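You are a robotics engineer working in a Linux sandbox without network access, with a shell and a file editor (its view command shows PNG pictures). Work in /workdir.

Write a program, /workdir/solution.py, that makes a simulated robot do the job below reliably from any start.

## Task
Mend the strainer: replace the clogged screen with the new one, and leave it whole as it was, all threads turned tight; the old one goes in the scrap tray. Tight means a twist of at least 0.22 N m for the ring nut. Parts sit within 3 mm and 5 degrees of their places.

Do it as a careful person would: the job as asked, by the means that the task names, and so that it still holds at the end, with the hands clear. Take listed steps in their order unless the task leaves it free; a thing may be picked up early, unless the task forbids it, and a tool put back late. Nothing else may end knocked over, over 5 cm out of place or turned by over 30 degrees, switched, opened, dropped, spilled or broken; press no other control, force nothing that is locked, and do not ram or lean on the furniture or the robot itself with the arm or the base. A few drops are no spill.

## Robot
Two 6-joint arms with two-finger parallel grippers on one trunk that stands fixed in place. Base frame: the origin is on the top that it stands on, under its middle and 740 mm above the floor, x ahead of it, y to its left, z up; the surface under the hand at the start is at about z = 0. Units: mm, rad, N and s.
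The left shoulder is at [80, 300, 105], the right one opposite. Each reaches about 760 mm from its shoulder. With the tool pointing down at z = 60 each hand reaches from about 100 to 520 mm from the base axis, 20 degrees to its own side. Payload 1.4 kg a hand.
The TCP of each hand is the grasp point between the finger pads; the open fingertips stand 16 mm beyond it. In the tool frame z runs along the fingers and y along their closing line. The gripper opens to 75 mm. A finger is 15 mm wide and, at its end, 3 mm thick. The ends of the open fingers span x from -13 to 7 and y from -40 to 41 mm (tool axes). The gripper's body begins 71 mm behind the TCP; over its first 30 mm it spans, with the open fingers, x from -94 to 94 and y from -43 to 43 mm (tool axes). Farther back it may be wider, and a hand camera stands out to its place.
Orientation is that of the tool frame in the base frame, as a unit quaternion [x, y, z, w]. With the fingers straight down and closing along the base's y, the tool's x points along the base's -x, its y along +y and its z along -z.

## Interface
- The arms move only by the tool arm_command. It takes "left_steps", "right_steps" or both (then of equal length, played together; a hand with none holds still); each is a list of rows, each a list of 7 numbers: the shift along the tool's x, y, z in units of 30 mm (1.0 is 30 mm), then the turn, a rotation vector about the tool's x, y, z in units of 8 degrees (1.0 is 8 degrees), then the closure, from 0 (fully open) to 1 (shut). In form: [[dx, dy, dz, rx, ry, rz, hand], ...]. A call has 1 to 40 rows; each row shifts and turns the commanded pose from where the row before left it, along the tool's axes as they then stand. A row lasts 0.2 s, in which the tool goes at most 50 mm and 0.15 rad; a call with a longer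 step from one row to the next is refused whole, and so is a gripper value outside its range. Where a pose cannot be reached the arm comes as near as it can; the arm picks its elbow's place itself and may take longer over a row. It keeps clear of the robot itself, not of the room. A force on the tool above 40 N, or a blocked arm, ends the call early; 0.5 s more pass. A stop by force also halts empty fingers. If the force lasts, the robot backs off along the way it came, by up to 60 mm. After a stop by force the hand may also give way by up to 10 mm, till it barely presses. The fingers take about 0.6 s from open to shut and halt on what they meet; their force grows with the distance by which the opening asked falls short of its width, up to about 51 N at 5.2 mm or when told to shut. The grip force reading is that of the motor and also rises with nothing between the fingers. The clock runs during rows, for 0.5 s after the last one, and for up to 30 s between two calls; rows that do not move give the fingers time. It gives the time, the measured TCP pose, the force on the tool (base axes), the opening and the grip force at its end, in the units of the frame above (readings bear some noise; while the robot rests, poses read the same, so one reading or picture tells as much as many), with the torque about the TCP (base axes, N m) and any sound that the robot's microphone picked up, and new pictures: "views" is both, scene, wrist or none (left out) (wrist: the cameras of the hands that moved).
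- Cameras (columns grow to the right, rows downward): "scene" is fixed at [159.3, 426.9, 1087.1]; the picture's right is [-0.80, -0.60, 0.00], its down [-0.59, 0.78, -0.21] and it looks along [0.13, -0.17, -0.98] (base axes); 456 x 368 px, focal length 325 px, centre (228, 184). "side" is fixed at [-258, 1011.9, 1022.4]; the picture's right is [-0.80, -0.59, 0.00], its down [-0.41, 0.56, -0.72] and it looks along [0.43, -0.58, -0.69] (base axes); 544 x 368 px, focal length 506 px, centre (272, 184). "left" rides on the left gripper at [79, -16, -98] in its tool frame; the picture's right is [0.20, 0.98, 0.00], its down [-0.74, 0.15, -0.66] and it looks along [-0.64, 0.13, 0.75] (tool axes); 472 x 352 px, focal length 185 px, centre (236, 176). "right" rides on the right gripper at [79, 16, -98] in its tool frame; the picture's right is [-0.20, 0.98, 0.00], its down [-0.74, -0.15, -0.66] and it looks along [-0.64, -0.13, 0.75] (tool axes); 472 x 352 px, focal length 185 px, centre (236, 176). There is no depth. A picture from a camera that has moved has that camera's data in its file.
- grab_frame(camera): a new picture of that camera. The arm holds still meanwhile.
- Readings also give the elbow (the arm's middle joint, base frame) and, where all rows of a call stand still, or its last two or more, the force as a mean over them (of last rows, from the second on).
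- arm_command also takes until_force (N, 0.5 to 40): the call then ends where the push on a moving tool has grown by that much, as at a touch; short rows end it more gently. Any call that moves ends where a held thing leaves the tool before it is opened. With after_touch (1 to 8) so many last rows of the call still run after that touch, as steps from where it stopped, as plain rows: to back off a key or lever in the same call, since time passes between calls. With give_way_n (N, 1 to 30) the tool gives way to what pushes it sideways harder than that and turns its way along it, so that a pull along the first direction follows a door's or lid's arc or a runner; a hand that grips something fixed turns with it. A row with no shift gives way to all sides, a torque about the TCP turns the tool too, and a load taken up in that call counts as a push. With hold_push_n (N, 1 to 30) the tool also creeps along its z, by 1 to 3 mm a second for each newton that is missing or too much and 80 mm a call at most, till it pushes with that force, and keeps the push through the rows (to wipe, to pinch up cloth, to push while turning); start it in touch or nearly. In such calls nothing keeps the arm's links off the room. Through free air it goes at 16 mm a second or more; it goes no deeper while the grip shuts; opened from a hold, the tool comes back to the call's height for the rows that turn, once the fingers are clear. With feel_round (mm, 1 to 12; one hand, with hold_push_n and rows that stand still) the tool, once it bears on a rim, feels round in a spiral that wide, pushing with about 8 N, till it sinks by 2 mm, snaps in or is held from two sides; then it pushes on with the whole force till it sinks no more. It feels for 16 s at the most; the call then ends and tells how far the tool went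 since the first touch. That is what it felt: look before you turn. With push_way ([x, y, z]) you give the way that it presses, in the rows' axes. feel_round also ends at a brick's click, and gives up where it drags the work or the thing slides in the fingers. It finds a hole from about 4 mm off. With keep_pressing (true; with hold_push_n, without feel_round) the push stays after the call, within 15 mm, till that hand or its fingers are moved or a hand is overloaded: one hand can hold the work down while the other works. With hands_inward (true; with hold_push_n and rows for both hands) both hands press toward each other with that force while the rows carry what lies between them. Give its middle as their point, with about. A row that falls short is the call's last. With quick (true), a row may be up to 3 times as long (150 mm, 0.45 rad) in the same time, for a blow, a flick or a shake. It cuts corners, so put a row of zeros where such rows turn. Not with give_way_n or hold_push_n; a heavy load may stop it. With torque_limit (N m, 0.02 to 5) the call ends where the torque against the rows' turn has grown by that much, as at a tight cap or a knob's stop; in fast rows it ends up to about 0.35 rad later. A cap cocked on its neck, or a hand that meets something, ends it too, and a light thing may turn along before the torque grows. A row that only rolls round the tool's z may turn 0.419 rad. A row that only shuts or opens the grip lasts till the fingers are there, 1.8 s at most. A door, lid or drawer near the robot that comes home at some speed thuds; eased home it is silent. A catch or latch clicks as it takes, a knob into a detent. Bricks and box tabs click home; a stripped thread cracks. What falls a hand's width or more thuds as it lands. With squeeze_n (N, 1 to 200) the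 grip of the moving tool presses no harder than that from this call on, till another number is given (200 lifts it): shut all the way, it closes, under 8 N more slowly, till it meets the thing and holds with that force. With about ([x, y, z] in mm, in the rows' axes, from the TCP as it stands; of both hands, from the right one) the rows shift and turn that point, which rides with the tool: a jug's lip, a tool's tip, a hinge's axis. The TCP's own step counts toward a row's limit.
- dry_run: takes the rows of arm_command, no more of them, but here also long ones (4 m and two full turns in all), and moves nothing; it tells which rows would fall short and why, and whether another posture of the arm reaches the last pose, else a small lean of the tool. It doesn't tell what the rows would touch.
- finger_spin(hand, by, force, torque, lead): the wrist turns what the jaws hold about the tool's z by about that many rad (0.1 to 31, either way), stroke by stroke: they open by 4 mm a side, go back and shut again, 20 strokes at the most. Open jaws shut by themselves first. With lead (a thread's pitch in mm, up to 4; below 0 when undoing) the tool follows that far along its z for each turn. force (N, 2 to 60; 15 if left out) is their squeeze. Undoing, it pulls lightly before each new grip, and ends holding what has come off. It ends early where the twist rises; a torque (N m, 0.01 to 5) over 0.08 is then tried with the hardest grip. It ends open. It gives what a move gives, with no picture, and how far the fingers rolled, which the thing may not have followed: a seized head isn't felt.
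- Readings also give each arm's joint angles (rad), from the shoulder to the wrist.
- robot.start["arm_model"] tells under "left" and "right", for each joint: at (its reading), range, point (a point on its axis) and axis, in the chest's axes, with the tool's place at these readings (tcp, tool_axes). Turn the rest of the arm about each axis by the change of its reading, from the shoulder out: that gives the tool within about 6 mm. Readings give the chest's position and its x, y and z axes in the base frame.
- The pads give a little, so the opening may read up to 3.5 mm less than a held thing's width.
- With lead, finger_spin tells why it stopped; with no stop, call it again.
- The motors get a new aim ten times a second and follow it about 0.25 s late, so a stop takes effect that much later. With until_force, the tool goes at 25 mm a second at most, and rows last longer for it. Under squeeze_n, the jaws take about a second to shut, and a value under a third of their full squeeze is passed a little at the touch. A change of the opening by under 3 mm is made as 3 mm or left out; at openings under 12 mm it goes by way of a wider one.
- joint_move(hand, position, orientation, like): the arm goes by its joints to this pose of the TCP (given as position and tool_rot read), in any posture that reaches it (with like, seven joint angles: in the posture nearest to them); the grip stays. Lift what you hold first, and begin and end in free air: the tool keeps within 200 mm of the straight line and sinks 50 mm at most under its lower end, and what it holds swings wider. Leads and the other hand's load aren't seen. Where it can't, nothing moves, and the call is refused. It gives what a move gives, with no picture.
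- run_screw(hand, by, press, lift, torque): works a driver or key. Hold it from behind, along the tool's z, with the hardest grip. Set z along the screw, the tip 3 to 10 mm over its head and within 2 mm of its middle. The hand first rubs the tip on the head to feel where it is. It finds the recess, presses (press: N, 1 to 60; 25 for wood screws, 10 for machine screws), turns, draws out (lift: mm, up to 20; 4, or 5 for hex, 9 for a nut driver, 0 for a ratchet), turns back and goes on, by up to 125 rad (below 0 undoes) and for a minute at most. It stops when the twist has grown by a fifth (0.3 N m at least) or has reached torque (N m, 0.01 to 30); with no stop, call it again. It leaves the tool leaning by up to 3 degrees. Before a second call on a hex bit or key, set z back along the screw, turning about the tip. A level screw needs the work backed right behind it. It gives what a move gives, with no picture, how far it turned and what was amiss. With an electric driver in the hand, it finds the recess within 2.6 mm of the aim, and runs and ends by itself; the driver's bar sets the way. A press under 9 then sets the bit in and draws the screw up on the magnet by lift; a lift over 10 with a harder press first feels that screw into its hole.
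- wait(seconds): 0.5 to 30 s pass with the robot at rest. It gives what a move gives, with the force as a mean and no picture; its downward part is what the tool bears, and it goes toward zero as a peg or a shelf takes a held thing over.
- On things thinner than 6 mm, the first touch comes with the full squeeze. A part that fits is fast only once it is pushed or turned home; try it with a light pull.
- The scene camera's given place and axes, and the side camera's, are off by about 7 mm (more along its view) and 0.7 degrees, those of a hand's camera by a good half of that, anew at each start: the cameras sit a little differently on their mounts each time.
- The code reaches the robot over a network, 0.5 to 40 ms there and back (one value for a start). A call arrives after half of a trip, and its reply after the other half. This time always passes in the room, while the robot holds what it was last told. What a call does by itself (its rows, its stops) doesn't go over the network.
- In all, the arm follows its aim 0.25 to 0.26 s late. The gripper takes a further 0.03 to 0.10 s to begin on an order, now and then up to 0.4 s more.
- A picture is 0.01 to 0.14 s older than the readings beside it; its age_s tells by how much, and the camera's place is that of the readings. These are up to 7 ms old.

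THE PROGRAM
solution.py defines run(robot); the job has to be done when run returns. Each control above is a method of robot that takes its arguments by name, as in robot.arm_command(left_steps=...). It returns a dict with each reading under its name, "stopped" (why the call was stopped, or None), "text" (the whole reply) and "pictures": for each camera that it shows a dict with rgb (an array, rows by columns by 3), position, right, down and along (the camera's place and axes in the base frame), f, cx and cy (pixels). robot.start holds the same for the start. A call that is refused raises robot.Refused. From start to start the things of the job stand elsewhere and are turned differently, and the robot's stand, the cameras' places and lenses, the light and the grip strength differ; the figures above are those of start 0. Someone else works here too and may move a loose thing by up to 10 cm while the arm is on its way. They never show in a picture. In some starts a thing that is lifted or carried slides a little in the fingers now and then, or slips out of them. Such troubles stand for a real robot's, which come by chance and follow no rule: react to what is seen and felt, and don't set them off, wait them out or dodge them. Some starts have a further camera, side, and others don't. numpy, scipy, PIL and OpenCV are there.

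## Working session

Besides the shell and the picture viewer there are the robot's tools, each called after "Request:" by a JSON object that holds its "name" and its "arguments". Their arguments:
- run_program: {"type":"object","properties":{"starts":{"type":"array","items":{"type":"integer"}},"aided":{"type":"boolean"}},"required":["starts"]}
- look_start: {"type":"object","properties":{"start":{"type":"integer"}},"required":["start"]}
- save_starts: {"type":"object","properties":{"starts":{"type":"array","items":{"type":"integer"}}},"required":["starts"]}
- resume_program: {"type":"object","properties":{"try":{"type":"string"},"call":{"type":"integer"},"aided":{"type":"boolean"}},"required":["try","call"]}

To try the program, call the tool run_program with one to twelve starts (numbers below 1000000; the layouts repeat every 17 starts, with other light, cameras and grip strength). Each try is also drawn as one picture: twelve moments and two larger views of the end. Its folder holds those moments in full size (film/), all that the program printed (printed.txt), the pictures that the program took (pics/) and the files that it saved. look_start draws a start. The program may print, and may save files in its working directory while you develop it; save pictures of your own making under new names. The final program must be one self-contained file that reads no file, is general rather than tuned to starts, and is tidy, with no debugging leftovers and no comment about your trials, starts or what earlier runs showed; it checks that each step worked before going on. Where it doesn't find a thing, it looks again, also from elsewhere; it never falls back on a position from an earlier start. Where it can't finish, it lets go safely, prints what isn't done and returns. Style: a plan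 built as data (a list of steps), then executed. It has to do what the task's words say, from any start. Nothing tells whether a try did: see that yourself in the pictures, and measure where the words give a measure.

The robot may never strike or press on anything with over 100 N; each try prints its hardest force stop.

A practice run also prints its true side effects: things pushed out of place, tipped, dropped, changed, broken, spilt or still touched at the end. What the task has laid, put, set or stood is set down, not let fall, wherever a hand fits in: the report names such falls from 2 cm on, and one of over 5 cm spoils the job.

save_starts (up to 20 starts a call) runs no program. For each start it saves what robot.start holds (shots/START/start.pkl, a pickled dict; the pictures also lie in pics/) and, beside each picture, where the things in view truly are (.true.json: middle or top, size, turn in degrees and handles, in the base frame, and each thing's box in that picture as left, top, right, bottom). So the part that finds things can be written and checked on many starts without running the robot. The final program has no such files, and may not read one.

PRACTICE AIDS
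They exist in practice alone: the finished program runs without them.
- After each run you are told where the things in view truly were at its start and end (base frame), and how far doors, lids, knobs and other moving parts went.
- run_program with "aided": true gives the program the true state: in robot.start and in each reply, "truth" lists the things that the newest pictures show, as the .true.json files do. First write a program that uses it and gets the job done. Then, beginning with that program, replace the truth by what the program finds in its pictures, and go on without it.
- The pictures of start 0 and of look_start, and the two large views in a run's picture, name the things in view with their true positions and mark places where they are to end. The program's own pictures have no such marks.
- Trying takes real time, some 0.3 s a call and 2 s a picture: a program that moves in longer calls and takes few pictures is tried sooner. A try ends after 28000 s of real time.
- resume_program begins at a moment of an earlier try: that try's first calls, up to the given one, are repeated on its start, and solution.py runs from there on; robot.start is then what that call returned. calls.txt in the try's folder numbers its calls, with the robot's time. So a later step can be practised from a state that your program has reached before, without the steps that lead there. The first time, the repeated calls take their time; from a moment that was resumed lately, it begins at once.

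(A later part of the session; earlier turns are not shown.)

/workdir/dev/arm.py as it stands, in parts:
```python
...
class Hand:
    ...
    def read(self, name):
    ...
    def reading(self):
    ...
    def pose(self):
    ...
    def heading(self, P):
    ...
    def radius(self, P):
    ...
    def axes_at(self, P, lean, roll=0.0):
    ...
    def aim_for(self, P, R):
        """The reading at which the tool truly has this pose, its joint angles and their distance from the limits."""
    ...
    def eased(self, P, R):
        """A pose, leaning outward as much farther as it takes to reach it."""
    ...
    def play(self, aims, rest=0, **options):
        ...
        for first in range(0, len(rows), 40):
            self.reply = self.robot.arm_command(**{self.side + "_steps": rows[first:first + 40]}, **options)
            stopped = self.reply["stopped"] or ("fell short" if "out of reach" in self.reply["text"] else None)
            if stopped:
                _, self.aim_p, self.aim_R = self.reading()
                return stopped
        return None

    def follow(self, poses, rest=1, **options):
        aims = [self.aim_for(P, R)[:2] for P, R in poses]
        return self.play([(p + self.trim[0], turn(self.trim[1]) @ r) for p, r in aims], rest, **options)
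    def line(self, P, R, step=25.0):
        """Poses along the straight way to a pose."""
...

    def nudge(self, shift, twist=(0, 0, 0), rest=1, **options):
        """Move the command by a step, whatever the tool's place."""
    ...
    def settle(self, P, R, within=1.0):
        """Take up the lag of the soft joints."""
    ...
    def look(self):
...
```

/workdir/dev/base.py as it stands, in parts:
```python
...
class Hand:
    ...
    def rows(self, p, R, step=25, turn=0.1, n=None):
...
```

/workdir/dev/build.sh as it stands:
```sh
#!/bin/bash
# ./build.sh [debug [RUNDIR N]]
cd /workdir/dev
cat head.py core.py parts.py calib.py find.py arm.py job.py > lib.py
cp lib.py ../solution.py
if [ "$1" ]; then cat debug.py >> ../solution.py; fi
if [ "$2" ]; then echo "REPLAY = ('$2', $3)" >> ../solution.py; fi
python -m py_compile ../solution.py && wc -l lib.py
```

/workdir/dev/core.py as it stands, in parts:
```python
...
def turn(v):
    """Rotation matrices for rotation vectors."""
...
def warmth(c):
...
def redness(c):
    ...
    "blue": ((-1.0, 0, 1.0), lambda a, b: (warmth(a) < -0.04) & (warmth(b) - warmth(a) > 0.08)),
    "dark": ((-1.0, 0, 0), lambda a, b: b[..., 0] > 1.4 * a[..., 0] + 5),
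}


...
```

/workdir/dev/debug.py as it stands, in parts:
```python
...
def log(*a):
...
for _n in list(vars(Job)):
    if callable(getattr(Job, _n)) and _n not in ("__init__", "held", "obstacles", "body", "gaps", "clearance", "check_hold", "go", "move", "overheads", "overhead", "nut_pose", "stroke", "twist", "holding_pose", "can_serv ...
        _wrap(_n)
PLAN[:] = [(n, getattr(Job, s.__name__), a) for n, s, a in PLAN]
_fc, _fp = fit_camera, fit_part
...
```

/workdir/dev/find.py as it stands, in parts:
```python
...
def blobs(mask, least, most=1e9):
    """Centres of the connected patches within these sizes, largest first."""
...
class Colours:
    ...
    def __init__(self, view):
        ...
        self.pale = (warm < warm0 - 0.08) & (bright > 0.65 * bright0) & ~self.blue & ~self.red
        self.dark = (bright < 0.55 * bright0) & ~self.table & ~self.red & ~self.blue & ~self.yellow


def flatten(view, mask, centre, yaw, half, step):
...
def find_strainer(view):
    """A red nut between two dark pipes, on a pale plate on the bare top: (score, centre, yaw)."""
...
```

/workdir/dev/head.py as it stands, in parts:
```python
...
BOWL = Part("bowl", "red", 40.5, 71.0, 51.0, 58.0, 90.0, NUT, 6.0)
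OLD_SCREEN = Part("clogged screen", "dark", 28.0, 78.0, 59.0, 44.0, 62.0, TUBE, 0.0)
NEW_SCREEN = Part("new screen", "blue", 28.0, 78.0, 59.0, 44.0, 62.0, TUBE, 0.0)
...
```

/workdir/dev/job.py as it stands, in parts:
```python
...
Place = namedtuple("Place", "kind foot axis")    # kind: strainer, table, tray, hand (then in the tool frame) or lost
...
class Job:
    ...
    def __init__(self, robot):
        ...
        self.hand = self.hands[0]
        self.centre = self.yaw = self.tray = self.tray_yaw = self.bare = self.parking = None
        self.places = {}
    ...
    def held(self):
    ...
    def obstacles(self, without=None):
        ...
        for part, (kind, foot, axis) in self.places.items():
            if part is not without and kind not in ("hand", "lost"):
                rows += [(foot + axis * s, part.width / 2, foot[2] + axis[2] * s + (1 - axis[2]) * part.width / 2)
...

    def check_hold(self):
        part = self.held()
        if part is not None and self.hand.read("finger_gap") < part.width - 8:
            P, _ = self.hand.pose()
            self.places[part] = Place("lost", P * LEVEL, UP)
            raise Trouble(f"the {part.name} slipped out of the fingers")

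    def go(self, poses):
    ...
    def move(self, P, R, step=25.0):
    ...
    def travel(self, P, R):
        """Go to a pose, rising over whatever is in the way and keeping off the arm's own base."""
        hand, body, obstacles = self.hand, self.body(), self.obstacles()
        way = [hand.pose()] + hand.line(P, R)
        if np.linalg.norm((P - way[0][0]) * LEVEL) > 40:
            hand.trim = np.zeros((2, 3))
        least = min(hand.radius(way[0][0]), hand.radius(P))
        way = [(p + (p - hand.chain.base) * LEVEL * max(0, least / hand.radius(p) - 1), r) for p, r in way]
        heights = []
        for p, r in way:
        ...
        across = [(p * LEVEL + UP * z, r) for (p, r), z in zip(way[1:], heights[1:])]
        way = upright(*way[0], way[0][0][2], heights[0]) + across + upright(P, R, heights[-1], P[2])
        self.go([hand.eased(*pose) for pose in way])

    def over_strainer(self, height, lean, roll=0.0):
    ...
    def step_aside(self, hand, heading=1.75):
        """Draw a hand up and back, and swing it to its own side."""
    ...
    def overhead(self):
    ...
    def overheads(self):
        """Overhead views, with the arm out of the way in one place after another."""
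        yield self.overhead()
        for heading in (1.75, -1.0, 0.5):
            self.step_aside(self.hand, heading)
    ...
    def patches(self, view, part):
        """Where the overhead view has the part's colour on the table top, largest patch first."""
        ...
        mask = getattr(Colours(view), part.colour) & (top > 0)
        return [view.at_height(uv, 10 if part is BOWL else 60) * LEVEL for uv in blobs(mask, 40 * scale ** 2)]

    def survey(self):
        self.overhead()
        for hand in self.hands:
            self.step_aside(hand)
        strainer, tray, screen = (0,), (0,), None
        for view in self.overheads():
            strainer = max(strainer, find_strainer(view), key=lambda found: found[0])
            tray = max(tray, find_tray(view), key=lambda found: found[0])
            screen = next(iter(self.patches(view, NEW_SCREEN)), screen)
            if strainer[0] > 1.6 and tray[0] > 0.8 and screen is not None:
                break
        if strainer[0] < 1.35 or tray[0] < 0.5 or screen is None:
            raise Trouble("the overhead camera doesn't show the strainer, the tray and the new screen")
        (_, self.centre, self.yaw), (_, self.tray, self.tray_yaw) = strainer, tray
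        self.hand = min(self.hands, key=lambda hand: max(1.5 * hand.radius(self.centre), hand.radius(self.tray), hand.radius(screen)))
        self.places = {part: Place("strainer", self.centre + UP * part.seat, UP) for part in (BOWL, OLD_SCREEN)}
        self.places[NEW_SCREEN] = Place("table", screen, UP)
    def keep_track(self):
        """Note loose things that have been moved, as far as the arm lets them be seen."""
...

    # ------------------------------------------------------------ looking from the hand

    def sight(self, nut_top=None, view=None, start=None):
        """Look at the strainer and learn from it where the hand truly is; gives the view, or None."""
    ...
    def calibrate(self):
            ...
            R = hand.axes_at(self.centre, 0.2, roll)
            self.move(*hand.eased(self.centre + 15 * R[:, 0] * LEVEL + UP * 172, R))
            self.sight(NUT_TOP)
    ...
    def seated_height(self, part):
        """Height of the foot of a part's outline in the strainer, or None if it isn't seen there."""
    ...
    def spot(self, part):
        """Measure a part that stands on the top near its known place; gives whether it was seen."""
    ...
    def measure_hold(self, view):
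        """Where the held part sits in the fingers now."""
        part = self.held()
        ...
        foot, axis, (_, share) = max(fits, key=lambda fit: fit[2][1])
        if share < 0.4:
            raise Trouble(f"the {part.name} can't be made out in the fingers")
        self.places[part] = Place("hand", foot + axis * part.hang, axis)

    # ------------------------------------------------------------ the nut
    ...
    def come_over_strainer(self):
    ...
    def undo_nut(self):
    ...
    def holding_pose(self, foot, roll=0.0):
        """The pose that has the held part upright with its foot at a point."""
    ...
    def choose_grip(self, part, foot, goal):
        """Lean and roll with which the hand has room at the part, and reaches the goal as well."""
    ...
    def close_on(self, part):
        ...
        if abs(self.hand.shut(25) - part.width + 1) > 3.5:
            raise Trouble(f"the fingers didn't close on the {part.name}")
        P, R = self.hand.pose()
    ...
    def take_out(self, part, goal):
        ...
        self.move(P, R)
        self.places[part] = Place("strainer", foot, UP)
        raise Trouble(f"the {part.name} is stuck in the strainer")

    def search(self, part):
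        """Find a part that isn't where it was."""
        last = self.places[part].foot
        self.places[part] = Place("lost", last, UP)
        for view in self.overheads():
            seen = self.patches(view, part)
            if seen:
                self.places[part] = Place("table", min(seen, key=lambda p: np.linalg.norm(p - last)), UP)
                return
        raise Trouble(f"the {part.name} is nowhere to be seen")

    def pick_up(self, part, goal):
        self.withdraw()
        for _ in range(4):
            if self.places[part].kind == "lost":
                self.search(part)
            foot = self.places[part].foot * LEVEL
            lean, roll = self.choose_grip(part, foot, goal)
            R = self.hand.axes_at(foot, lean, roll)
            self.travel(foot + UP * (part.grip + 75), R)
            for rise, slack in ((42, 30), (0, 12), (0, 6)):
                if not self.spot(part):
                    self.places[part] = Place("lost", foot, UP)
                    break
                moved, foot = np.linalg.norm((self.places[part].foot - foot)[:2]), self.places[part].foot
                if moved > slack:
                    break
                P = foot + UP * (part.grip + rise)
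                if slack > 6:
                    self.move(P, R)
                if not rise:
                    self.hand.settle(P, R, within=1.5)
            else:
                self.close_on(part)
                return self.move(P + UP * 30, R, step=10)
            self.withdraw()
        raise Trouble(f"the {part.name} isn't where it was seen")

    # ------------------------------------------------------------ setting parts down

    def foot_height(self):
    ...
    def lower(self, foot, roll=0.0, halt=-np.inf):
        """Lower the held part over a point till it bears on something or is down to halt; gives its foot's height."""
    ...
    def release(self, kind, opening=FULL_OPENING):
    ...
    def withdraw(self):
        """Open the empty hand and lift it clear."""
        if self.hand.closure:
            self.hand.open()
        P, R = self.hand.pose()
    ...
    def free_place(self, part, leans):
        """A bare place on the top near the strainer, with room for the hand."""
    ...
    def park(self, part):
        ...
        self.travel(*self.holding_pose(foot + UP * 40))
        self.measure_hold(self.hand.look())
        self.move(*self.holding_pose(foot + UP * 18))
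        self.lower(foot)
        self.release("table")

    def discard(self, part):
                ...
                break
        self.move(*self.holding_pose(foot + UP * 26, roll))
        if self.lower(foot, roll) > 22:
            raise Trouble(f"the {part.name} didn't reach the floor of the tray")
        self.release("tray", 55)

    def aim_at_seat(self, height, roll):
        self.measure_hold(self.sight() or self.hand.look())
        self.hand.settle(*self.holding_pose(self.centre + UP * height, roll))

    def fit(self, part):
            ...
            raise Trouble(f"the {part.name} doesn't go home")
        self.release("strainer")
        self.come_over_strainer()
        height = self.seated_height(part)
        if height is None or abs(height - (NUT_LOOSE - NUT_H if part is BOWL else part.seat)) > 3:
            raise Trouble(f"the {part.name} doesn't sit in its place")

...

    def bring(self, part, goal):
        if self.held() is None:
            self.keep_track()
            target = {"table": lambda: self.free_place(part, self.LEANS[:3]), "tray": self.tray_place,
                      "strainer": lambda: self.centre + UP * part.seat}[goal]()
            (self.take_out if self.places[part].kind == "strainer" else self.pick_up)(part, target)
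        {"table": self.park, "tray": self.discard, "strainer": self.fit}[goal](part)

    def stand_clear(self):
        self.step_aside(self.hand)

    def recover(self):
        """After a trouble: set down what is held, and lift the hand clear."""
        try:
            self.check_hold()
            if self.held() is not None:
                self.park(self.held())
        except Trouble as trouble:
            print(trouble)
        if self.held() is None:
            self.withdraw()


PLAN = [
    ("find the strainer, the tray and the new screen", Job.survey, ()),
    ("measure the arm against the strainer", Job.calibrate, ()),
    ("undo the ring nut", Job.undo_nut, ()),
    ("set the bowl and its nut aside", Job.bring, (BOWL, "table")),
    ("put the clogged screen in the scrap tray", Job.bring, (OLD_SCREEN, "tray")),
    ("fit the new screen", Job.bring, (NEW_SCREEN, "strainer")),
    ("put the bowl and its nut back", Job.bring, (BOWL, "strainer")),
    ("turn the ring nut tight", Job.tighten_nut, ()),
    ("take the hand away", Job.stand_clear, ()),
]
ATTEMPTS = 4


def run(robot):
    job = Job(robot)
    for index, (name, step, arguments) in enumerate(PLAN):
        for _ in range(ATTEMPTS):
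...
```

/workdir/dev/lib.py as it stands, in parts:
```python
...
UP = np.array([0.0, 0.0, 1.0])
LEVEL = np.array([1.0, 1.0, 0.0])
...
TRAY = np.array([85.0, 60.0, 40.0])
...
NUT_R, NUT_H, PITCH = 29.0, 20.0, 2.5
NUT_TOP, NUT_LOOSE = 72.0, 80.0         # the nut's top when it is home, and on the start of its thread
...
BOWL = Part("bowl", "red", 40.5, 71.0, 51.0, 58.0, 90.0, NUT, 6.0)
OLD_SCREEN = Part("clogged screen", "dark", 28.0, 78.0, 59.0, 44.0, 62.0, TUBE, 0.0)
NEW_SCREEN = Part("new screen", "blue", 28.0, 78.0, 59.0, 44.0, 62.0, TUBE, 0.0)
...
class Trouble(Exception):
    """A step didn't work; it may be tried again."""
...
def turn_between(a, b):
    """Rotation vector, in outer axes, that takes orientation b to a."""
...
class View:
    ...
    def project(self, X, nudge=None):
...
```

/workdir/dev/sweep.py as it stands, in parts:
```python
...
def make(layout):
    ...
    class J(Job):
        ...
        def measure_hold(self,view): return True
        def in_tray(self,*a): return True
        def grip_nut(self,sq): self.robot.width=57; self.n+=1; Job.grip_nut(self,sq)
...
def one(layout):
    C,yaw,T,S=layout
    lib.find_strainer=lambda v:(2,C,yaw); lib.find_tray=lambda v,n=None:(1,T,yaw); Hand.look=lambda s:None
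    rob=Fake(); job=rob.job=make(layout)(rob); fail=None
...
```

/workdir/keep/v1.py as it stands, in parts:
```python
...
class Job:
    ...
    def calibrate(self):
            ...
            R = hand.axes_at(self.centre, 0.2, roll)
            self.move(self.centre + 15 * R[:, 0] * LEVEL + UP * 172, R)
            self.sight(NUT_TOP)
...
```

```bash
cd /workdir/dev && cat > x9.py <<'E'
import vw,cv2,glob,pickle,re,numpy as np
from lib import *
def floor(v,near):
    sc,tray,yaw=find_tray(v,near)
    X,b=flatten(v,v.rgb[...,0],tray+UP*20,yaw,84,2); b=box_mean(b,(8,8),2)[6:-6,18:-18]
    return b/np.median(b)
for d in sorted(glob.glob('../runs/01[79]_start*')):
    st,L=pickle.load(open(d+'/log.pkl','rb'))
    S=[View(r['pictures']['scene']) for n,k,_,r in L if k.get('camera')=='scene']
    near=find_tray(S[1])[1]; a=floor(S[1],near)
    print(d[12:],*['%.2f/%.2f'%(find_tray(v,near)[0],(floor(v,near)/a).min()) for v in S[2:]])
E
python x9.py
```

```text
start19 0.98/0.99 0.98/0.99 0.98/0.98 0.70/0.52 0.64/0.68 0.98/0.21
start20 0.95/0.99 0.95/0.99 0.95/0.99 0.95/0.34 0.89/0.19 0.95/0.18
start21 0.95/0.98 0.94/0.98 0.95/0.99 0.45/0.32 0.38/0.30 0.94/0.21
start22 0.98/0.99 0.98/0.99 0.98/0.99 0.67/0.42 0.44/0.45 0.98/0.16
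start23 0.95/0.99 0.95/0.99 0.95/0.99 0.70/0.34 0.67/0.55 0.95/0.13
start24 0.91/0.98 0.91/0.97 0.91/0.98 0.74/0.28 0.72/0.19 0.89/0.39
start25 0.96/0.98 0.95/0.89 0.96/0.98 0.77/0.43 0.75/0.47 0.93/0.19
start26 0.98/0.99 0.99/0.90 0.99/0.99 0.61/0.32 0.49/0.47 0.98/0.20
start27 0.89/0.99 0.88/0.99 0.88/0.99 0.71/0.28 0.61/0.20 0.87/0.13
start28 0.97/0.99 0.97/0.99 0.97/0.99 0.87/0.34 0.97/0.99 0.86/0.34 0.82/0.35 0.97/0.19
start300012 0.93/0.99 0.93/0.99 0.93/0.99 0.33/0.54 0.10/0.57 0.92/0.15
start5005 0.97/0.97 0.97/0.98 0.97/0.92 0.58/0.33 0.45/0.36 0.97/0.19
start29 0.99/0.99 0.99/0.99 0.98/0.98 0.47/0.46 0.38/0.59 0.99/0.18Traceback (most recent call last):
  File "/workdir/dev/x9.py", line 11, in <module>
    print(d[12:],*['%.2f/%.2f'%(find_tray(v,near)[0],(floor(v,near)/a).min()) for v in S[2:]])
                                                      ~~~~~^^^^^^^^
  File "/workdir/dev/x9.py", line 5, in floor
    X,b=flatten(v,v.rgb[...,0],tray+UP*20,yaw,84,2); b=box_mean(b,(8,8),2)[6:-6,18:-18]
                               ~~~~^~~~~~
TypeError: unsupported operand type(s) for +: 'NoneType' and 'float'
```

```bash
cd /workdir/dev && python - <<'E'
def sub(s,a,b,n=1):
    assert s.count(a)==n,(a,s.count(a))
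    return s.replace(a,b)
def between(s,a,b,new):
    i=s.index(a); j=s.index(b,i) if b else len(s)
    return s[:i]+new+s[j:]
s=open('find.py').read()
s+='''

def tray_floor(view, centre, yaw):
    """Brightness over the tray's floor, as a share of its middle value."""
    _, values = flatten(view, view.rgb[..., 0], centre + UP * TRAY[2] / 2, yaw, 84, 2)
    values = box_mean(values, (8, 8), 2)[6:-6, 18:-18]
    return values / (np.median(values) + 1)
'''
open('find.py','w').write(s)

s=open('arm.py').read()
s=sub(s,'''            self.reply = self.robot.arm_command(**{self.side + "_steps": rows[first:first + 40]}, **options)
''','''            try:
                self.reply = self.robot.arm_command(**{self.side + "_steps": rows[first:first + 40]}, **options)
            except self.robot.Refused as refusal:
                _, self.aim_p, self.aim_R = self.reading()
                raise Trouble(f"a move was refused: {refusal}") from refusal
''')
open('arm.py','w').write(s)

s=open('job.py').read()
s=sub(s,"self.tray_yaw = self.bare = self.parking = None","self.tray_yaw = self.empty_tray = self.scene = self.bare = None")
s=sub(s,'''kind not in ("hand", "lost"):''','''kind != "hand":''')
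s=sub(s,'''    def check_hold(self):
        part = self.held()
        if part is not None and self.hand.read("finger_gap") < part.width - 8:
            P, _ = self.hand.pose()
            self.places[part] = Place("lost", P * LEVEL, UP)
            raise Trouble(f"the {part.name} slipped out of the fingers")
''','''    def lost(self, part, how):
        """Note that a part has to be looked for, and keep clear of where it may still be."""
        kind, foot, _ = self.places[part]
        self.places[part] = Place("lost", self.hand.pose()[0] * LEVEL + UP * part.seat if kind == "hand" else foot, UP)
        return Trouble(f"the {part.name} {how}")

    def check_hold(self):
        part = self.held()
        if part is not None and self.hand.read("finger_gap") < part.width - 8:
            raise self.lost(part, "slipped out of the fingers")
''')
s=sub(s,'''        yield self.overhead()
        for heading in''','''        for heading in''')
s=sub(s,'''for uv in blobs(mask, 40 * scale ** 2)]''','''for uv in blobs(mask, 40 * scale ** 2, 4000 * scale ** 2)]''')
s=between(s,"    def survey(self):","        self.hand = min(",'''    def survey(self):
        self.overhead()
        for hand in self.hands:
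            self.step_aside(hand)
        strainer, tray, screen = (0,), (0,), None
        for view in self.overheads():
            strainer = max(strainer, find_strainer(view), key=lambda found: found[0])
            tray = max(tray, (*find_tray(view), view), key=lambda found: found[0])
            screen = next(iter(self.patches(view, NEW_SCREEN)), screen)
            if strainer[0] > 1.6 and tray[0] > 0.8 and screen is not None:
                break
        if strainer[0] < 1.35 or tray[0] < 0.5 or screen is None:
            raise Trouble("the overhead camera doesn't show the strainer, the tray and the new screen")
        (_, self.centre, self.yaw), (_, self.tray, self.tray_yaw, view) = strainer, tray
        self.empty_tray = tray_floor(view, self.tray, self.tray_yaw)
''')
s=sub(s,'''    # ------------------------------------------------------------ looking from the hand
''','''    def tray_filled(self):
        """Whether something dark has come to be in the tray."""
        for view in self.overheads():
            score, tray, yaw = find_tray(view, self.tray)
            if score > 0.5 and 0 < (tray_floor(view, tray, yaw) < 0.75 * self.empty_tray).mean() < 0.35:
                return True
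        return False

    # ------------------------------------------------------------ looking from the hand
''')
s=sub(s,'''        """Where the held part sits in the fingers now."""''','''        """Measure how the held part sits in the fingers now; gives whether it was seen."""''')
s=sub(s,'''        if share < 0.4:
            raise Trouble(f"the {part.name} can't be made out in the fingers")
        self.places[part] = Place("hand", foot + axis * part.hang, axis)
''','''        if share > 0.4:
            self.places[part] = Place("hand", foot + axis * part.hang, axis)
        return share > 0.4
''')
s=sub(s,'''            raise Trouble(f"the fingers didn't close on the {part.name}")''','''            raise self.lost(part, "isn't between the fingers")''')
s=sub(s,'''        self.places[part] = Place("strainer", foot, UP)
        raise Trouble(f"the {part.name} is stuck in the strainer")
''','''        self.release("strainer")
        if part is BOWL:
            self.undo_nut()
        raise Trouble(f"the {part.name} was stuck in the strainer")
''')
s=between(s,"    def search(self, part):","    # ------------------------------------------------------------ setting",'''    def search(self, part):
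        """Find a part that isn't where it was: in the strainer, in the tray or on the top."""
        last = self.places[part].foot * LEVEL
        self.come_over_strainer()
        if self.seated_height(part) is not None:
            return Place("strainer", self.centre + UP * part.seat, UP)
        if part is OLD_SCREEN and self.tray_filled():
            return Place("tray", self.tray, UP)
        for view in self.overheads():
            seen = self.patches(view, part)
            if seen:
                return Place("table", min(seen, key=lambda p: np.linalg.norm(p - last)), UP)
        raise Trouble(f"the {part.name} is nowhere to be seen")

    def approach(self, part, goal):
        """Go down on a standing part, looking at every stage; gives False if it turns out to stand elsewhere."""
        foot = self.places[part].foot * LEVEL
        R = self.hand.axes_at(foot, *self.choose_grip(part, foot, goal))
        self.travel(foot + UP * (part.grip + 75), R)
        for rise, slack in ((42, 30), (0, 12), (None, 6)):
            if not self.spot(part):
                raise self.lost(part, "doesn't stand where it was seen")
            expected, foot = foot, self.places[part].foot
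            if np.linalg.norm((foot - expected)[:2]) > slack:
                return False
            if rise is not None:
                self.move(foot + UP * (part.grip + rise), R)
            if not rise:
                self.hand.settle(foot + UP * part.grip, R, within=1.5)
        return True

    def pick_up(self, part, goal):
        for _ in range(4):
            self.withdraw()
            if self.approach(part, goal):
                self.close_on(part)
                P, R = self.hand.pose()
                return self.move(P + UP * 30, R, step=10)
        raise Trouble(f"the {part.name} doesn't stay in one place")

''')
s=sub(s,'''        self.measure_hold(self.hand.look())
        self.move(*self.holding_pose(foot + UP * 18))
        self.lower(foot)
        self.release("table")
''','''        if self.measure_hold(self.hand.look()):
            self.move(*self.holding_pose(foot + UP * 18))
        self.lower(foot)
        self.release("table")
        if not self.spot(part):
            raise self.lost(part, "doesn't stand where it was set down")
''')
s=sub(s,'''        self.move(*self.holding_pose(foot + UP * 26, roll))
        if self.lower(foot, roll) > 22:
            raise Trouble(f"the {part.name} didn't reach the floor of the tray")
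        self.release("tray", 55)
''','''        else:
            raise Trouble("the tray doesn't stay in one place")
        self.move(*self.holding_pose(foot + UP * 34, roll))
        if self.lower(foot, roll) > 28:
            raise Trouble(f"the {part.name} didn't reach the floor of the tray")
        self.release("tray", 55)
        if not self.tray_filled():
            raise self.lost(part, "isn't seen in the tray")
''')
s=sub(s,'''        self.measure_hold(self.sight() or self.hand.look())
''','''        if not self.measure_hold(self.sight() or self.hand.look()):
            raise Trouble(f"the {self.held().name} can't be made out in the fingers")
''')
s=sub(s,'''        if height is None or abs(height - (NUT_LOOSE - NUT_H if part is BOWL else part.seat)) > 3:
''','''        if height is None:
            raise self.lost(part, "isn't seen in the strainer")
        if abs(height - (NUT_LOOSE - NUT_H if part is BOWL else part.seat)) > 3:
''')
s=between(s,"    def bring(self, part, goal):",None,'''    def bring(self, part, goal):
        """Take a part from wherever it is, and set it down on the table, in the tray or in the strainer."""
        if self.places[part].kind == "lost":
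            self.places[part] = self.search(part)
        if self.places[part].kind == "tray":
            return
        if self.held() is None:
            self.keep_track()
            target = {"table": lambda: self.free_place(part, self.LEANS[:3]), "tray": self.tray_place,
                      "strainer": lambda: self.centre + UP * part.seat}[goal]()
            (self.take_out if self.places[part].kind == "strainer" else self.pick_up)(part, target)
        {"table": self.park, "tray": self.discard, "strainer": self.fit}[goal](part)

    def stand_clear(self):
        self.withdraw()
        self.step_aside(self.hand)

    def empty_hand(self):
        self.check_hold()
        if self.held() is not None:
            self.park(self.held())

    def let_go(self):
        """Lower what is still held on to whatever is under it."""
        if self.held() is not None:
            P, R = self.hand.pose()
            self.lower((P + R @ self.places[self.held()].foot) * LEVEL, turn_between(R, self.hand.axes_at(P, 0))[2])
            self.release("table")


PLAN = [
    ("find the strainer, the tray and the new screen", Job.survey, ()),
    ("measure the arm against the strainer", Job.calibrate, ()),
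    ("undo the ring nut", Job.undo_nut, ()),
    ("set the bowl and its nut aside", Job.bring, (BOWL, "table")),
    ("put the clogged screen in the scrap tray", Job.bring, (OLD_SCREEN, "tray")),
    ("fit the new screen", Job.bring, (NEW_SCREEN, "strainer")),
    ("put the bowl and its nut back", Job.bring, (BOWL, "strainer")),
    ("turn the ring nut tight", Job.tighten_nut, ()),
    ("take the hand away", Job.stand_clear, ()),
]
BEFORE_RETRY = [("set down what is held", Job.empty_hand, ()), ("lift the hand clear", Job.withdraw, ())]
ON_GIVING_UP = [("let go", Job.let_go, ()), ("take the hand away", Job.stand_clear, ())]
ATTEMPTS = 5


def attempt(job, name, step, arguments):
    try:
        step(job, *arguments)
    except Trouble as trouble:
        print(f"{name}: {trouble}")
        return False
    return True


def run(robot):
    job = Job(robot)
    for index, step in enumerate(PLAN):
        for _ in range(ATTEMPTS):
            if attempt(job, *step):
                break
            for remedy in BEFORE_RETRY:
                attempt(job, *remedy)
        else:
            for remedy in ON_GIVING_UP:
                attempt(job, *remedy)
            print("Not done:", "; ".join(name for name, _, _ in PLAN[index:]))
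            return
    print("The strainer is mended.")
''')
s=sub(s,'''        """Open the empty hand and lift it clear."""
        if self.hand.closure:
''','''        """Lift the hand clear, opening it first if it holds no part."""
        if self.hand.closure and self.held() is None:
''')
open('job.py','w').write(s)
s=open('debug.py').read()
s=sub(s,'"grip_nut", "patches")','"grip_nut", "patches", "lost", "over_strainer")')
s=sub(s,"PLAN[:] = [(n, getattr(Job, s.__name__), a) for n, s, a in PLAN]","for _P in (PLAN, BEFORE_RETRY, ON_GIVING_UP): _P[:] = [(n, getattr(Job, s.__name__), a) for n, s, a in _P]")
open('debug.py','w').write(s)
s=open('sweep.py').read()
s=s.replace("def in_tray(self,*a): return True","def tray_filled(self): self.step_aside(self.hand); return True").replace("lib.find_strainer=","lib.tray_floor=lambda *a:0; lib.find_strainer=")
open('sweep.py','w').write(s)
E
./build.sh; time OMP_NUM_THREADS=1 python sweep.py 120 2 1 | cut -c1-200 | sort | head -40
```

```text
1308 lib.py
[ 450 -100] [324  46] r r438 tighten_nut: the arm fell short ['tighten_nut:limit r438 z74']
[250 -50] [102 163] r r314 new screen>strainer: the arm fell short ['new screen>strainer:limit r184 z183']
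[250 -50] [203 225] r r314 new screen>strainer: the arm fell short ['new screen>strainer:limit r184 z186']
[300   0] [286 106] r r384 new screen>strainer: the arm fell short ['new screen>strainer:limit r194 z184']
[300 -50] [155 185] r r346 new screen>strainer: the arm fell short ['new screen>strainer:limit r103 z182']
[400   0] [270 188] l r453 clogged screen>tray: the clogged screen is out of reach []
[450 100] [391  -7] l r438 tighten_nut: the arm fell short ['tighten_nut:limit r438 z74']
failed 7 of 120
real	2m7.017s
user	4m8.253s
sys	0m1.814s
```

```bash
cd /workdir/dev && cat > t_old.py <<'E'
# seated_height(OLD_SCREEN) on logged views with and without the old screen, by replay of v1-compatible logs
import sys,glob,pickle,numpy as np,importlib.util
from multiprocessing import Pool
from t_disc import Feed,Done
def one(d):
    spec=importlib.util.spec_from_file_location('m','/tmp/old_%s.py'%d[8:]); open('/tmp/old_%s.py'%d[8:],'w').write(open(d+'/solution.py').read().split('# ---- development')[0])
    m=importlib.util.module_from_spec(spec); spec.loader.exec_module(m)
    rob=Feed(d); out=[]
    class J(m.Job):
        def sight(self,*a):
            v=m.Job.sight(self,*a)
            if v is not None: out.append((d,v.picture,v.R,v.t,self.centre,{p.name:k.kind for p,k in self.places.items()}))
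            return v
    job=J(rob)
    try:
        for n,s,a in m.PLAN: getattr(job,s.__name__)(*a)
    except (Done,m.Trouble) as e: print(d,e)
    return out
if __name__=='__main__':
    pickle.dump(sum(Pool(2).map(one,sorted(glob.glob('../runs/019_start*'))),[]),open('/tmp/sights.pkl','wb'))
E
OMP_NUM_THREADS=1 python t_old.py; cat > t_old2.py <<'E'
import pickle,vw,cv2,numpy as np
from lib import *
ims=[]
for d,pic,R,t,c,k in pickle.load(open('/tmp/sights.pkl','rb')):
    if k['bowl']=='table' and k['new screen']!='strainer' and t[2]>150:
        v=View(pic,R,t); part=OLD_SCREEN
        prior = lambda foot, axis: np.r_[(foot - c - UP * part.seat) / [0.3, 0.3, 30], (axis - UP) / 0.005]
        fits=[fit_part(v,part.colour,part.profiles[-1:],c+UP*(part.seat+r),UP,prior,(5,3,2)) for r in (-6,0,6,12,20)]
        f,_,(n,sh)=max(fits,key=lambda f:f[2][0]); print(d[12:],k['clogged screen'],(f-c).round(1),n,round(sh,2))
        if k['clogged screen']=='strainer': ims.append(vw.big(cv2.getRectSubPix(pic['rgb'],(130,130),tuple(map(float,v.project(c+UP*90)))),1.6))
cv2.imwrite('../view/a.png',vw.grid(ims,6))
E
python t_old2.py
```

```text
start29 strainer [ 0.1  0.2 44.5] 39 0.72
start29 tray [-0.  -0.  61.7] 7 0.13
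start29 tray [ 0.  -0.1 68.5] 38 0.7
start30 strainer [-0.  -0.  44.4] 37 0.69
start30 tray [ 0.1  0.1 43.5] 15 0.28
start30 tray [-0.1  0.1 67.6] 31 0.57
start31 strainer [ 0.  -0.1 43.2] 29 0.54
start31 tray [-0.   0.1 45.1] 12 0.22
start31 tray [-0.   0.  63.2] 12 0.22
start32 strainer [-0.   0.  43.8] 37 0.69
start32 tray [ 0.1  0.1 38.7] 16 0.3
start32 tray [-0.1 -0.1 67.4] 37 0.69
start33 strainer [-0.  -0.1 44.4] 30 0.56
start33 tray [-0.   0.1 40.1] 11 0.2
start33 tray [-0.   0.1 69. ] 20 0.37
start34 strainer [ 0.  -0.1 44.6] 24 0.44
start34 tray [-0.   0.1 41.7] 8 0.15
start34 tray [-0.  -0.2 68.6] 41 0.76
start35 strainer [-0.  -0.  41.6] 22 0.41
start35 tray [ 0.  -0.1 66.5] 12 0.22
start35 tray [-0.1 -0.1 66.8] 39 0.72
start36 strainer [-0.   0.  43.9] 38 0.7
start36 tray [ 0.   0.  36.1] 4 0.07
start36 tray [-0.1 -0.  68.5] 41 0.76
start37 strainer [ 0.   0.1 45.1] 38 0.7
start37 tray [-0. -0. 51.] 8 0.15
start37 tray [-0.1 -0.  70.1] 35 0.65
start38 strainer [-0.1 -0.1 44.6] 38 0.7
start38 tray [ 0.1  0.2 38.6] 10 0.19
start38 tray [-0.1 -0.1 67.3] 40 0.74
start39 strainer [ 0.1  0.1 44.3] 38 0.7
start39 tray [-0.1 -0.1 63.7] 7 0.13
start39 tray [ 0.1  0.1 63.9] 39 0.72
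start40 strainer [ 0.  -0.2 45.1] 22 0.41
start40 tray [-0.   0.1 45.3] 13 0.24
start40 tray [-0.  -0.1 67.4] 40 0.74
```

View /workdir/view/a.png

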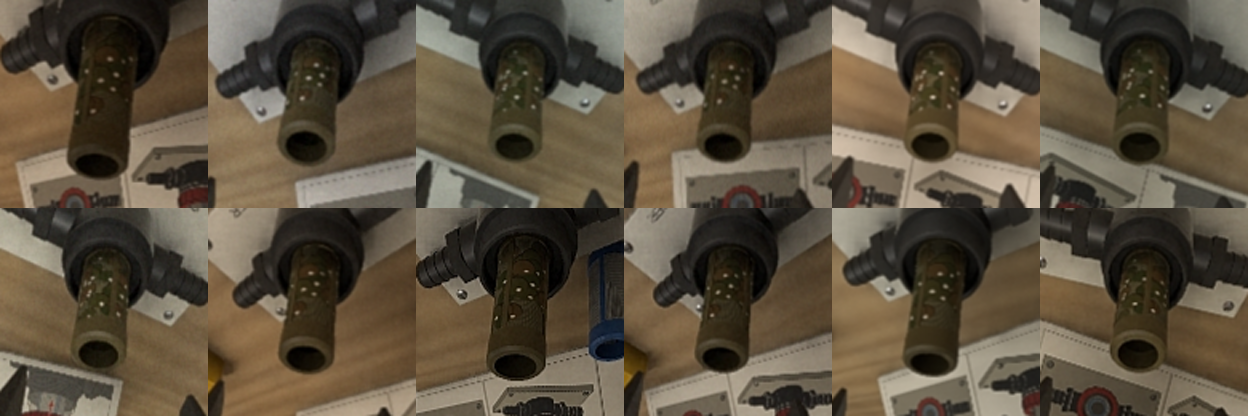

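```bash
cd /workdir/dev && python - <<'E'
def sub(s,a,b,n=1):
    assert s.count(a)==n,(a,s.count(a))
    return s.replace(a,b)
s=open('arm.py').read()
s=sub(s,"aims = [self.aim_for(P, R)[:2] for P, R in poses]","aims = [self.aim_for(*self.eased(P, R))[:2] for P, R in poses]")
s=sub(s,'''    def nudge(self, shift''','''    def way(self, P, R):
        """Poses from here to a pose far off: as straight as keeps them off the arm's base, turning with the arm."""
        P0, R0 = self.pose()
        start, end = self.heading(P0), self.heading(P)
        least, middle = min(self.radius(P0), self.radius(P)), (P0 + P) / 2
        if abs(end - start) > 1.5:
            middle = self.chain.base + turn(UP * (start + end) / 2) @ [least, 0, middle[2]]
        first = turn(UP * -start) @ R0
        twist = turn_between(turn(UP * -end) @ R, first)
        counts = [int(max(np.linalg.norm(p - middle) / 25, np.linalg.norm(twist) / 0.24)) + 1 for p in (P0, P)]
        points = np.vstack([np.linspace(P0, middle, counts[0], endpoint=False), np.linspace(middle, P, counts[1] + 1)])
        points += (points - self.chain.base) * LEVEL * np.maximum(0, least / self.radius(points) - 1)[:, None]
        return [(p, turn(UP * self.heading(p)) @ turn(twist * k) @ first) for p, k in zip(points, np.linspace(0, 1, len(points)))]

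    def nudge(self, shift''')
open('arm.py','w').write(s)
s=open('job.py').read()
s=sub(s,'''        """Go to a pose, rising over whatever is in the way and keeping off the arm's own base."""''','''        """Go to a pose, rising over whatever is in the way."""''')
s=sub(s,"        way = [hand.pose()] + hand.line(P, R)\n","        way = hand.way(P, R)\n")
s=sub(s,'''        least = min(hand.radius(way[0][0]), hand.radius(P))
        way = [(p + (p - hand.chain.base) * LEVEL * max(0, least / hand.radius(p) - 1), r) for p, r in way]
''','')
s=sub(s,'''        way = upright(*way[0], way[0][0][2], heights[0]) + across + upright(P, R, heights[-1], P[2])
        self.go([hand.eased(*pose) for pose in way])
''','''        self.go(upright(*way[0], way[0][0][2], heights[0]) + across + upright(P, R, heights[-1], P[2]))
''')
s=sub(s,"self.move(*hand.eased(self.centre + 15 * R[:, 0] * LEVEL + UP * 172, R))","self.move(self.centre + 15 * R[:, 0] * LEVEL + UP * 172, R)")
open('job.py','w').write(s)
s=open('core.py').read()
s=sub(s,'''    "dark": ((-1.0, 0, 0), lambda a, b: b[..., 0] > 1.4 * a[..., 0] + 5),
''','''    "dark": ((-1.0, 0, 0), lambda a, b: b[..., 0] > 1.4 * a[..., 0] + 5),
    "olive": ((-1.0, 0, 0), lambda a, b: (b[..., 0] > 1.15 * a[..., 0] + 3) & (warmth(a) > 0.05) & (redness(a) < 0.12)),
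''')
open('core.py','w').write(s)
s=open('head.py').read()
s=sub(s,'"clogged screen", "dark"','"clogged screen", "olive"')
open('head.py','w').write(s)
s=open('find.py').read()
s=sub(s,'''& ~self.blue & ~self.yellow
''','''& ~self.blue & ~self.yellow
        self.olive = (bright < 0.75 * bright0) & (warm > warm0 - 0.08) & (red < red0 - 0.012)
''')
open('find.py','w').write(s)
E
./build.sh; python t_old2.py | awk '{printf "%s %s %s %s | ", $2,$(NF-2),$(NF-1),$NF} END {print ""}'; time OMP_NUM_THREADS=1 python sweep.py 160 2 1 | cut -c1-200 | sort | head -40
```

```text
1321 lib.py
strainer 44.5] 37 0.69 | tray 53.1] 5 0.09 | tray 36.] 8 0.15 | strainer 44.4] 38 0.7 | tray 46.1] 8 0.15 | tray 34.4] 5 0.09 | strainer 43.1] 33 0.61 | tray 44.] 0 0.0 | tray 44.] 0 0.0 | strainer 43.8] 39 0.72 | tray ] 16 0.3 | tray 33.1] 9 0.17 | strainer 44.4] 32 0.59 | tray 60.7] 3 0.06 | tray 44.] 0 0.0 | strainer 44.7] 28 0.52 | tray 40.7] 4 0.07 | tray 34.8] 2 0.04 | strainer 41.8] 31 0.57 | tray 45.8] 8 0.15 | tray 34.1] 2 0.04 | strainer 43.9] 39 0.72 | tray ] 5 0.09 | tray 29.] 13 0.24 | strainer 45.1] 38 0.7 | tray 40.8] 8 0.15 | tray 31.9] 7 0.13 | strainer 44.6] 38 0.7 | tray 34.8] 12 0.22 | tray 35.6] 9 0.17 | strainer 44.3] 38 0.7 | tray 53.4] 5 0.09 | tray 33.8] 6 0.11 | strainer 45.2] 30 0.56 | tray 44.9] 18 0.33 | tray ] 10 0.19 | 
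[400   0] [270 188] l r453 clogged screen>tray: the clogged screen is out of reach []
failed 1 of 160
real	3m34.838s
user	7m2.635s
sys	0m1.651s
```

```bash
cd /workdir/dev; cat > x10.py <<'E'

import os
_plain = _run
def _after(name, when, action):
    f, done = getattr(Job, name), []
    def g(self, *a, **k):
        r = f(self, *a, **k)
        if not done and when(self, *a): done.append(1); log("** FAULT after", name); action(self, *a)
        return r
    setattr(Job, name, g)
def _before(name, when, action):
    f, done = getattr(Job, name), []
    def g(self, *a, **k):
        if not done and when(self, *a): done.append(1); log("** FAULT before", name); action(self, *a)
        return f(self, *a, **k)
    setattr(Job, name, g)
def _drop(j, *a):
    j.hand.open(); j.hand.nudge(UP * 90); j.hand.shut(25)
def _shift(part, d):
    def f(j, *a): j.places[part] = j.places[part]._replace(foot=j.places[part].foot + d)
    return f
def _right():
    f = Job.survey
    def survey(self): f(self); self.hand = self.hands[1]
    PLAN[0] = (PLAN[0][0], survey, ())
def _slide(part, kind, dz, tilt):
    f = Job.close_on; done = []
    def close_on(self, p):
        if p is part and self.places[p].kind == kind and not done:
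            done.append(1); log("** FAULT slide")
            P, R = self.hand.pose(); _, foot, axis = self.places[p]
            self.hand.nudge(UP * dz, R[:, 1] * tilt); self.hand.shut(25)
            self.places[p] = Place("hand", (foot - P) @ R * [1, 0, 1], unit(axis @ R * [1, 0, 1]))
        else: f(self, p)
    Job.close_on = close_on
def _slip_on_lift(part, kind, rise):
    def act(j, *a):
        if a[0] is part: j.hand.nudge(UP * rise); _drop(j)
    was = {}
    _before("close_on", lambda j, p: was.update(k=j.places[p].kind), None)
    _after("close_on", lambda j, p: p is part and was["k"] == kind, act)
def _tray(d):
    def act(j, *a): j.tray = j.tray + d; j.keep_track = lambda: None
    _before("discard", lambda j, p: True, act)
def _run(robot):
    s = int(os.getcwd().split("start")[-1].split("/")[0]) if "start" in os.getcwd() else -1
    if s < 0:
        c = {o["name"]: o["centre"] for o in robot.start["truth"] if "centre" in o}["screen"]
        s = min(LAYOUTS, key=lambda k: np.hypot(LAYOUTS[k][0] - c[0], LAYOUTS[k][1] - c[1]))
    FAULTS[s % 17]()
    _plain(robot)
LAYOUTS = {0:(351,609),1:(258,465),2:(285,219),3:(365,133),4:(246,191),5:(228,156),6:(302,438),7:(265,469),8:(375,291),9:(101,146),10:(225,97),11:(178,168),12:(235,153),13:(216,383),14:(281,480),15:(151,190),16:(343,569)}
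FAULTS = {
    2: _right, 4: _right, 5: _right,
    0: lambda: (_before("pick_up", lambda j, p, g: p is NEW_SCREEN, _shift(NEW_SCREEN, np.array([-70, -70, 0]))), _before("pick_up", lambda j, p, g: p is BOWL, _shift(BOWL, np.array([0, 95, 0])))),
    1: lambda: (_tray(np.array([-70, -60, 0])), _before("pick_up", lambda j, p, g: p is NEW_SCREEN, _shift(NEW_SCREEN, np.array([40, 90, 0])))),
    3: lambda: (_slip_on_lift(BOWL, "strainer", 25), _slip_on_lift(OLD_SCREEN, "strainer", 15)),
    6: lambda: (_slip_on_lift(NEW_SCREEN, "table", 8), _slip_on_lift(BOWL, "table", 12)),
    7: lambda: (_before("lower", lambda j, *a: j.held() is OLD_SCREEN, _drop), _after("aim_at_seat", lambda j, h, r: h < 75, lambda j, *a: (j.hand.nudge(UP * -12), _drop(j)))),
    8: lambda: (_slide(NEW_SCREEN, "table", 12, 0.15), _slide(BOWL, "table", 10, -0.12), _slide(OLD_SCREEN, "strainer", 10, 0.12)),
    10: lambda: (_slide(NEW_SCREEN, "table", 10, -0.17), _slide(BOWL, "strainer", 10, 0.15), _slide(BOWL, "table", 8, 0.15)),
    9: lambda: None, 13: lambda: None,
}
E
./build.sh debug && cat x10.py >> ../solution.py && python -m py_compile ../solution.py
```

```text
1321 lib.py
```

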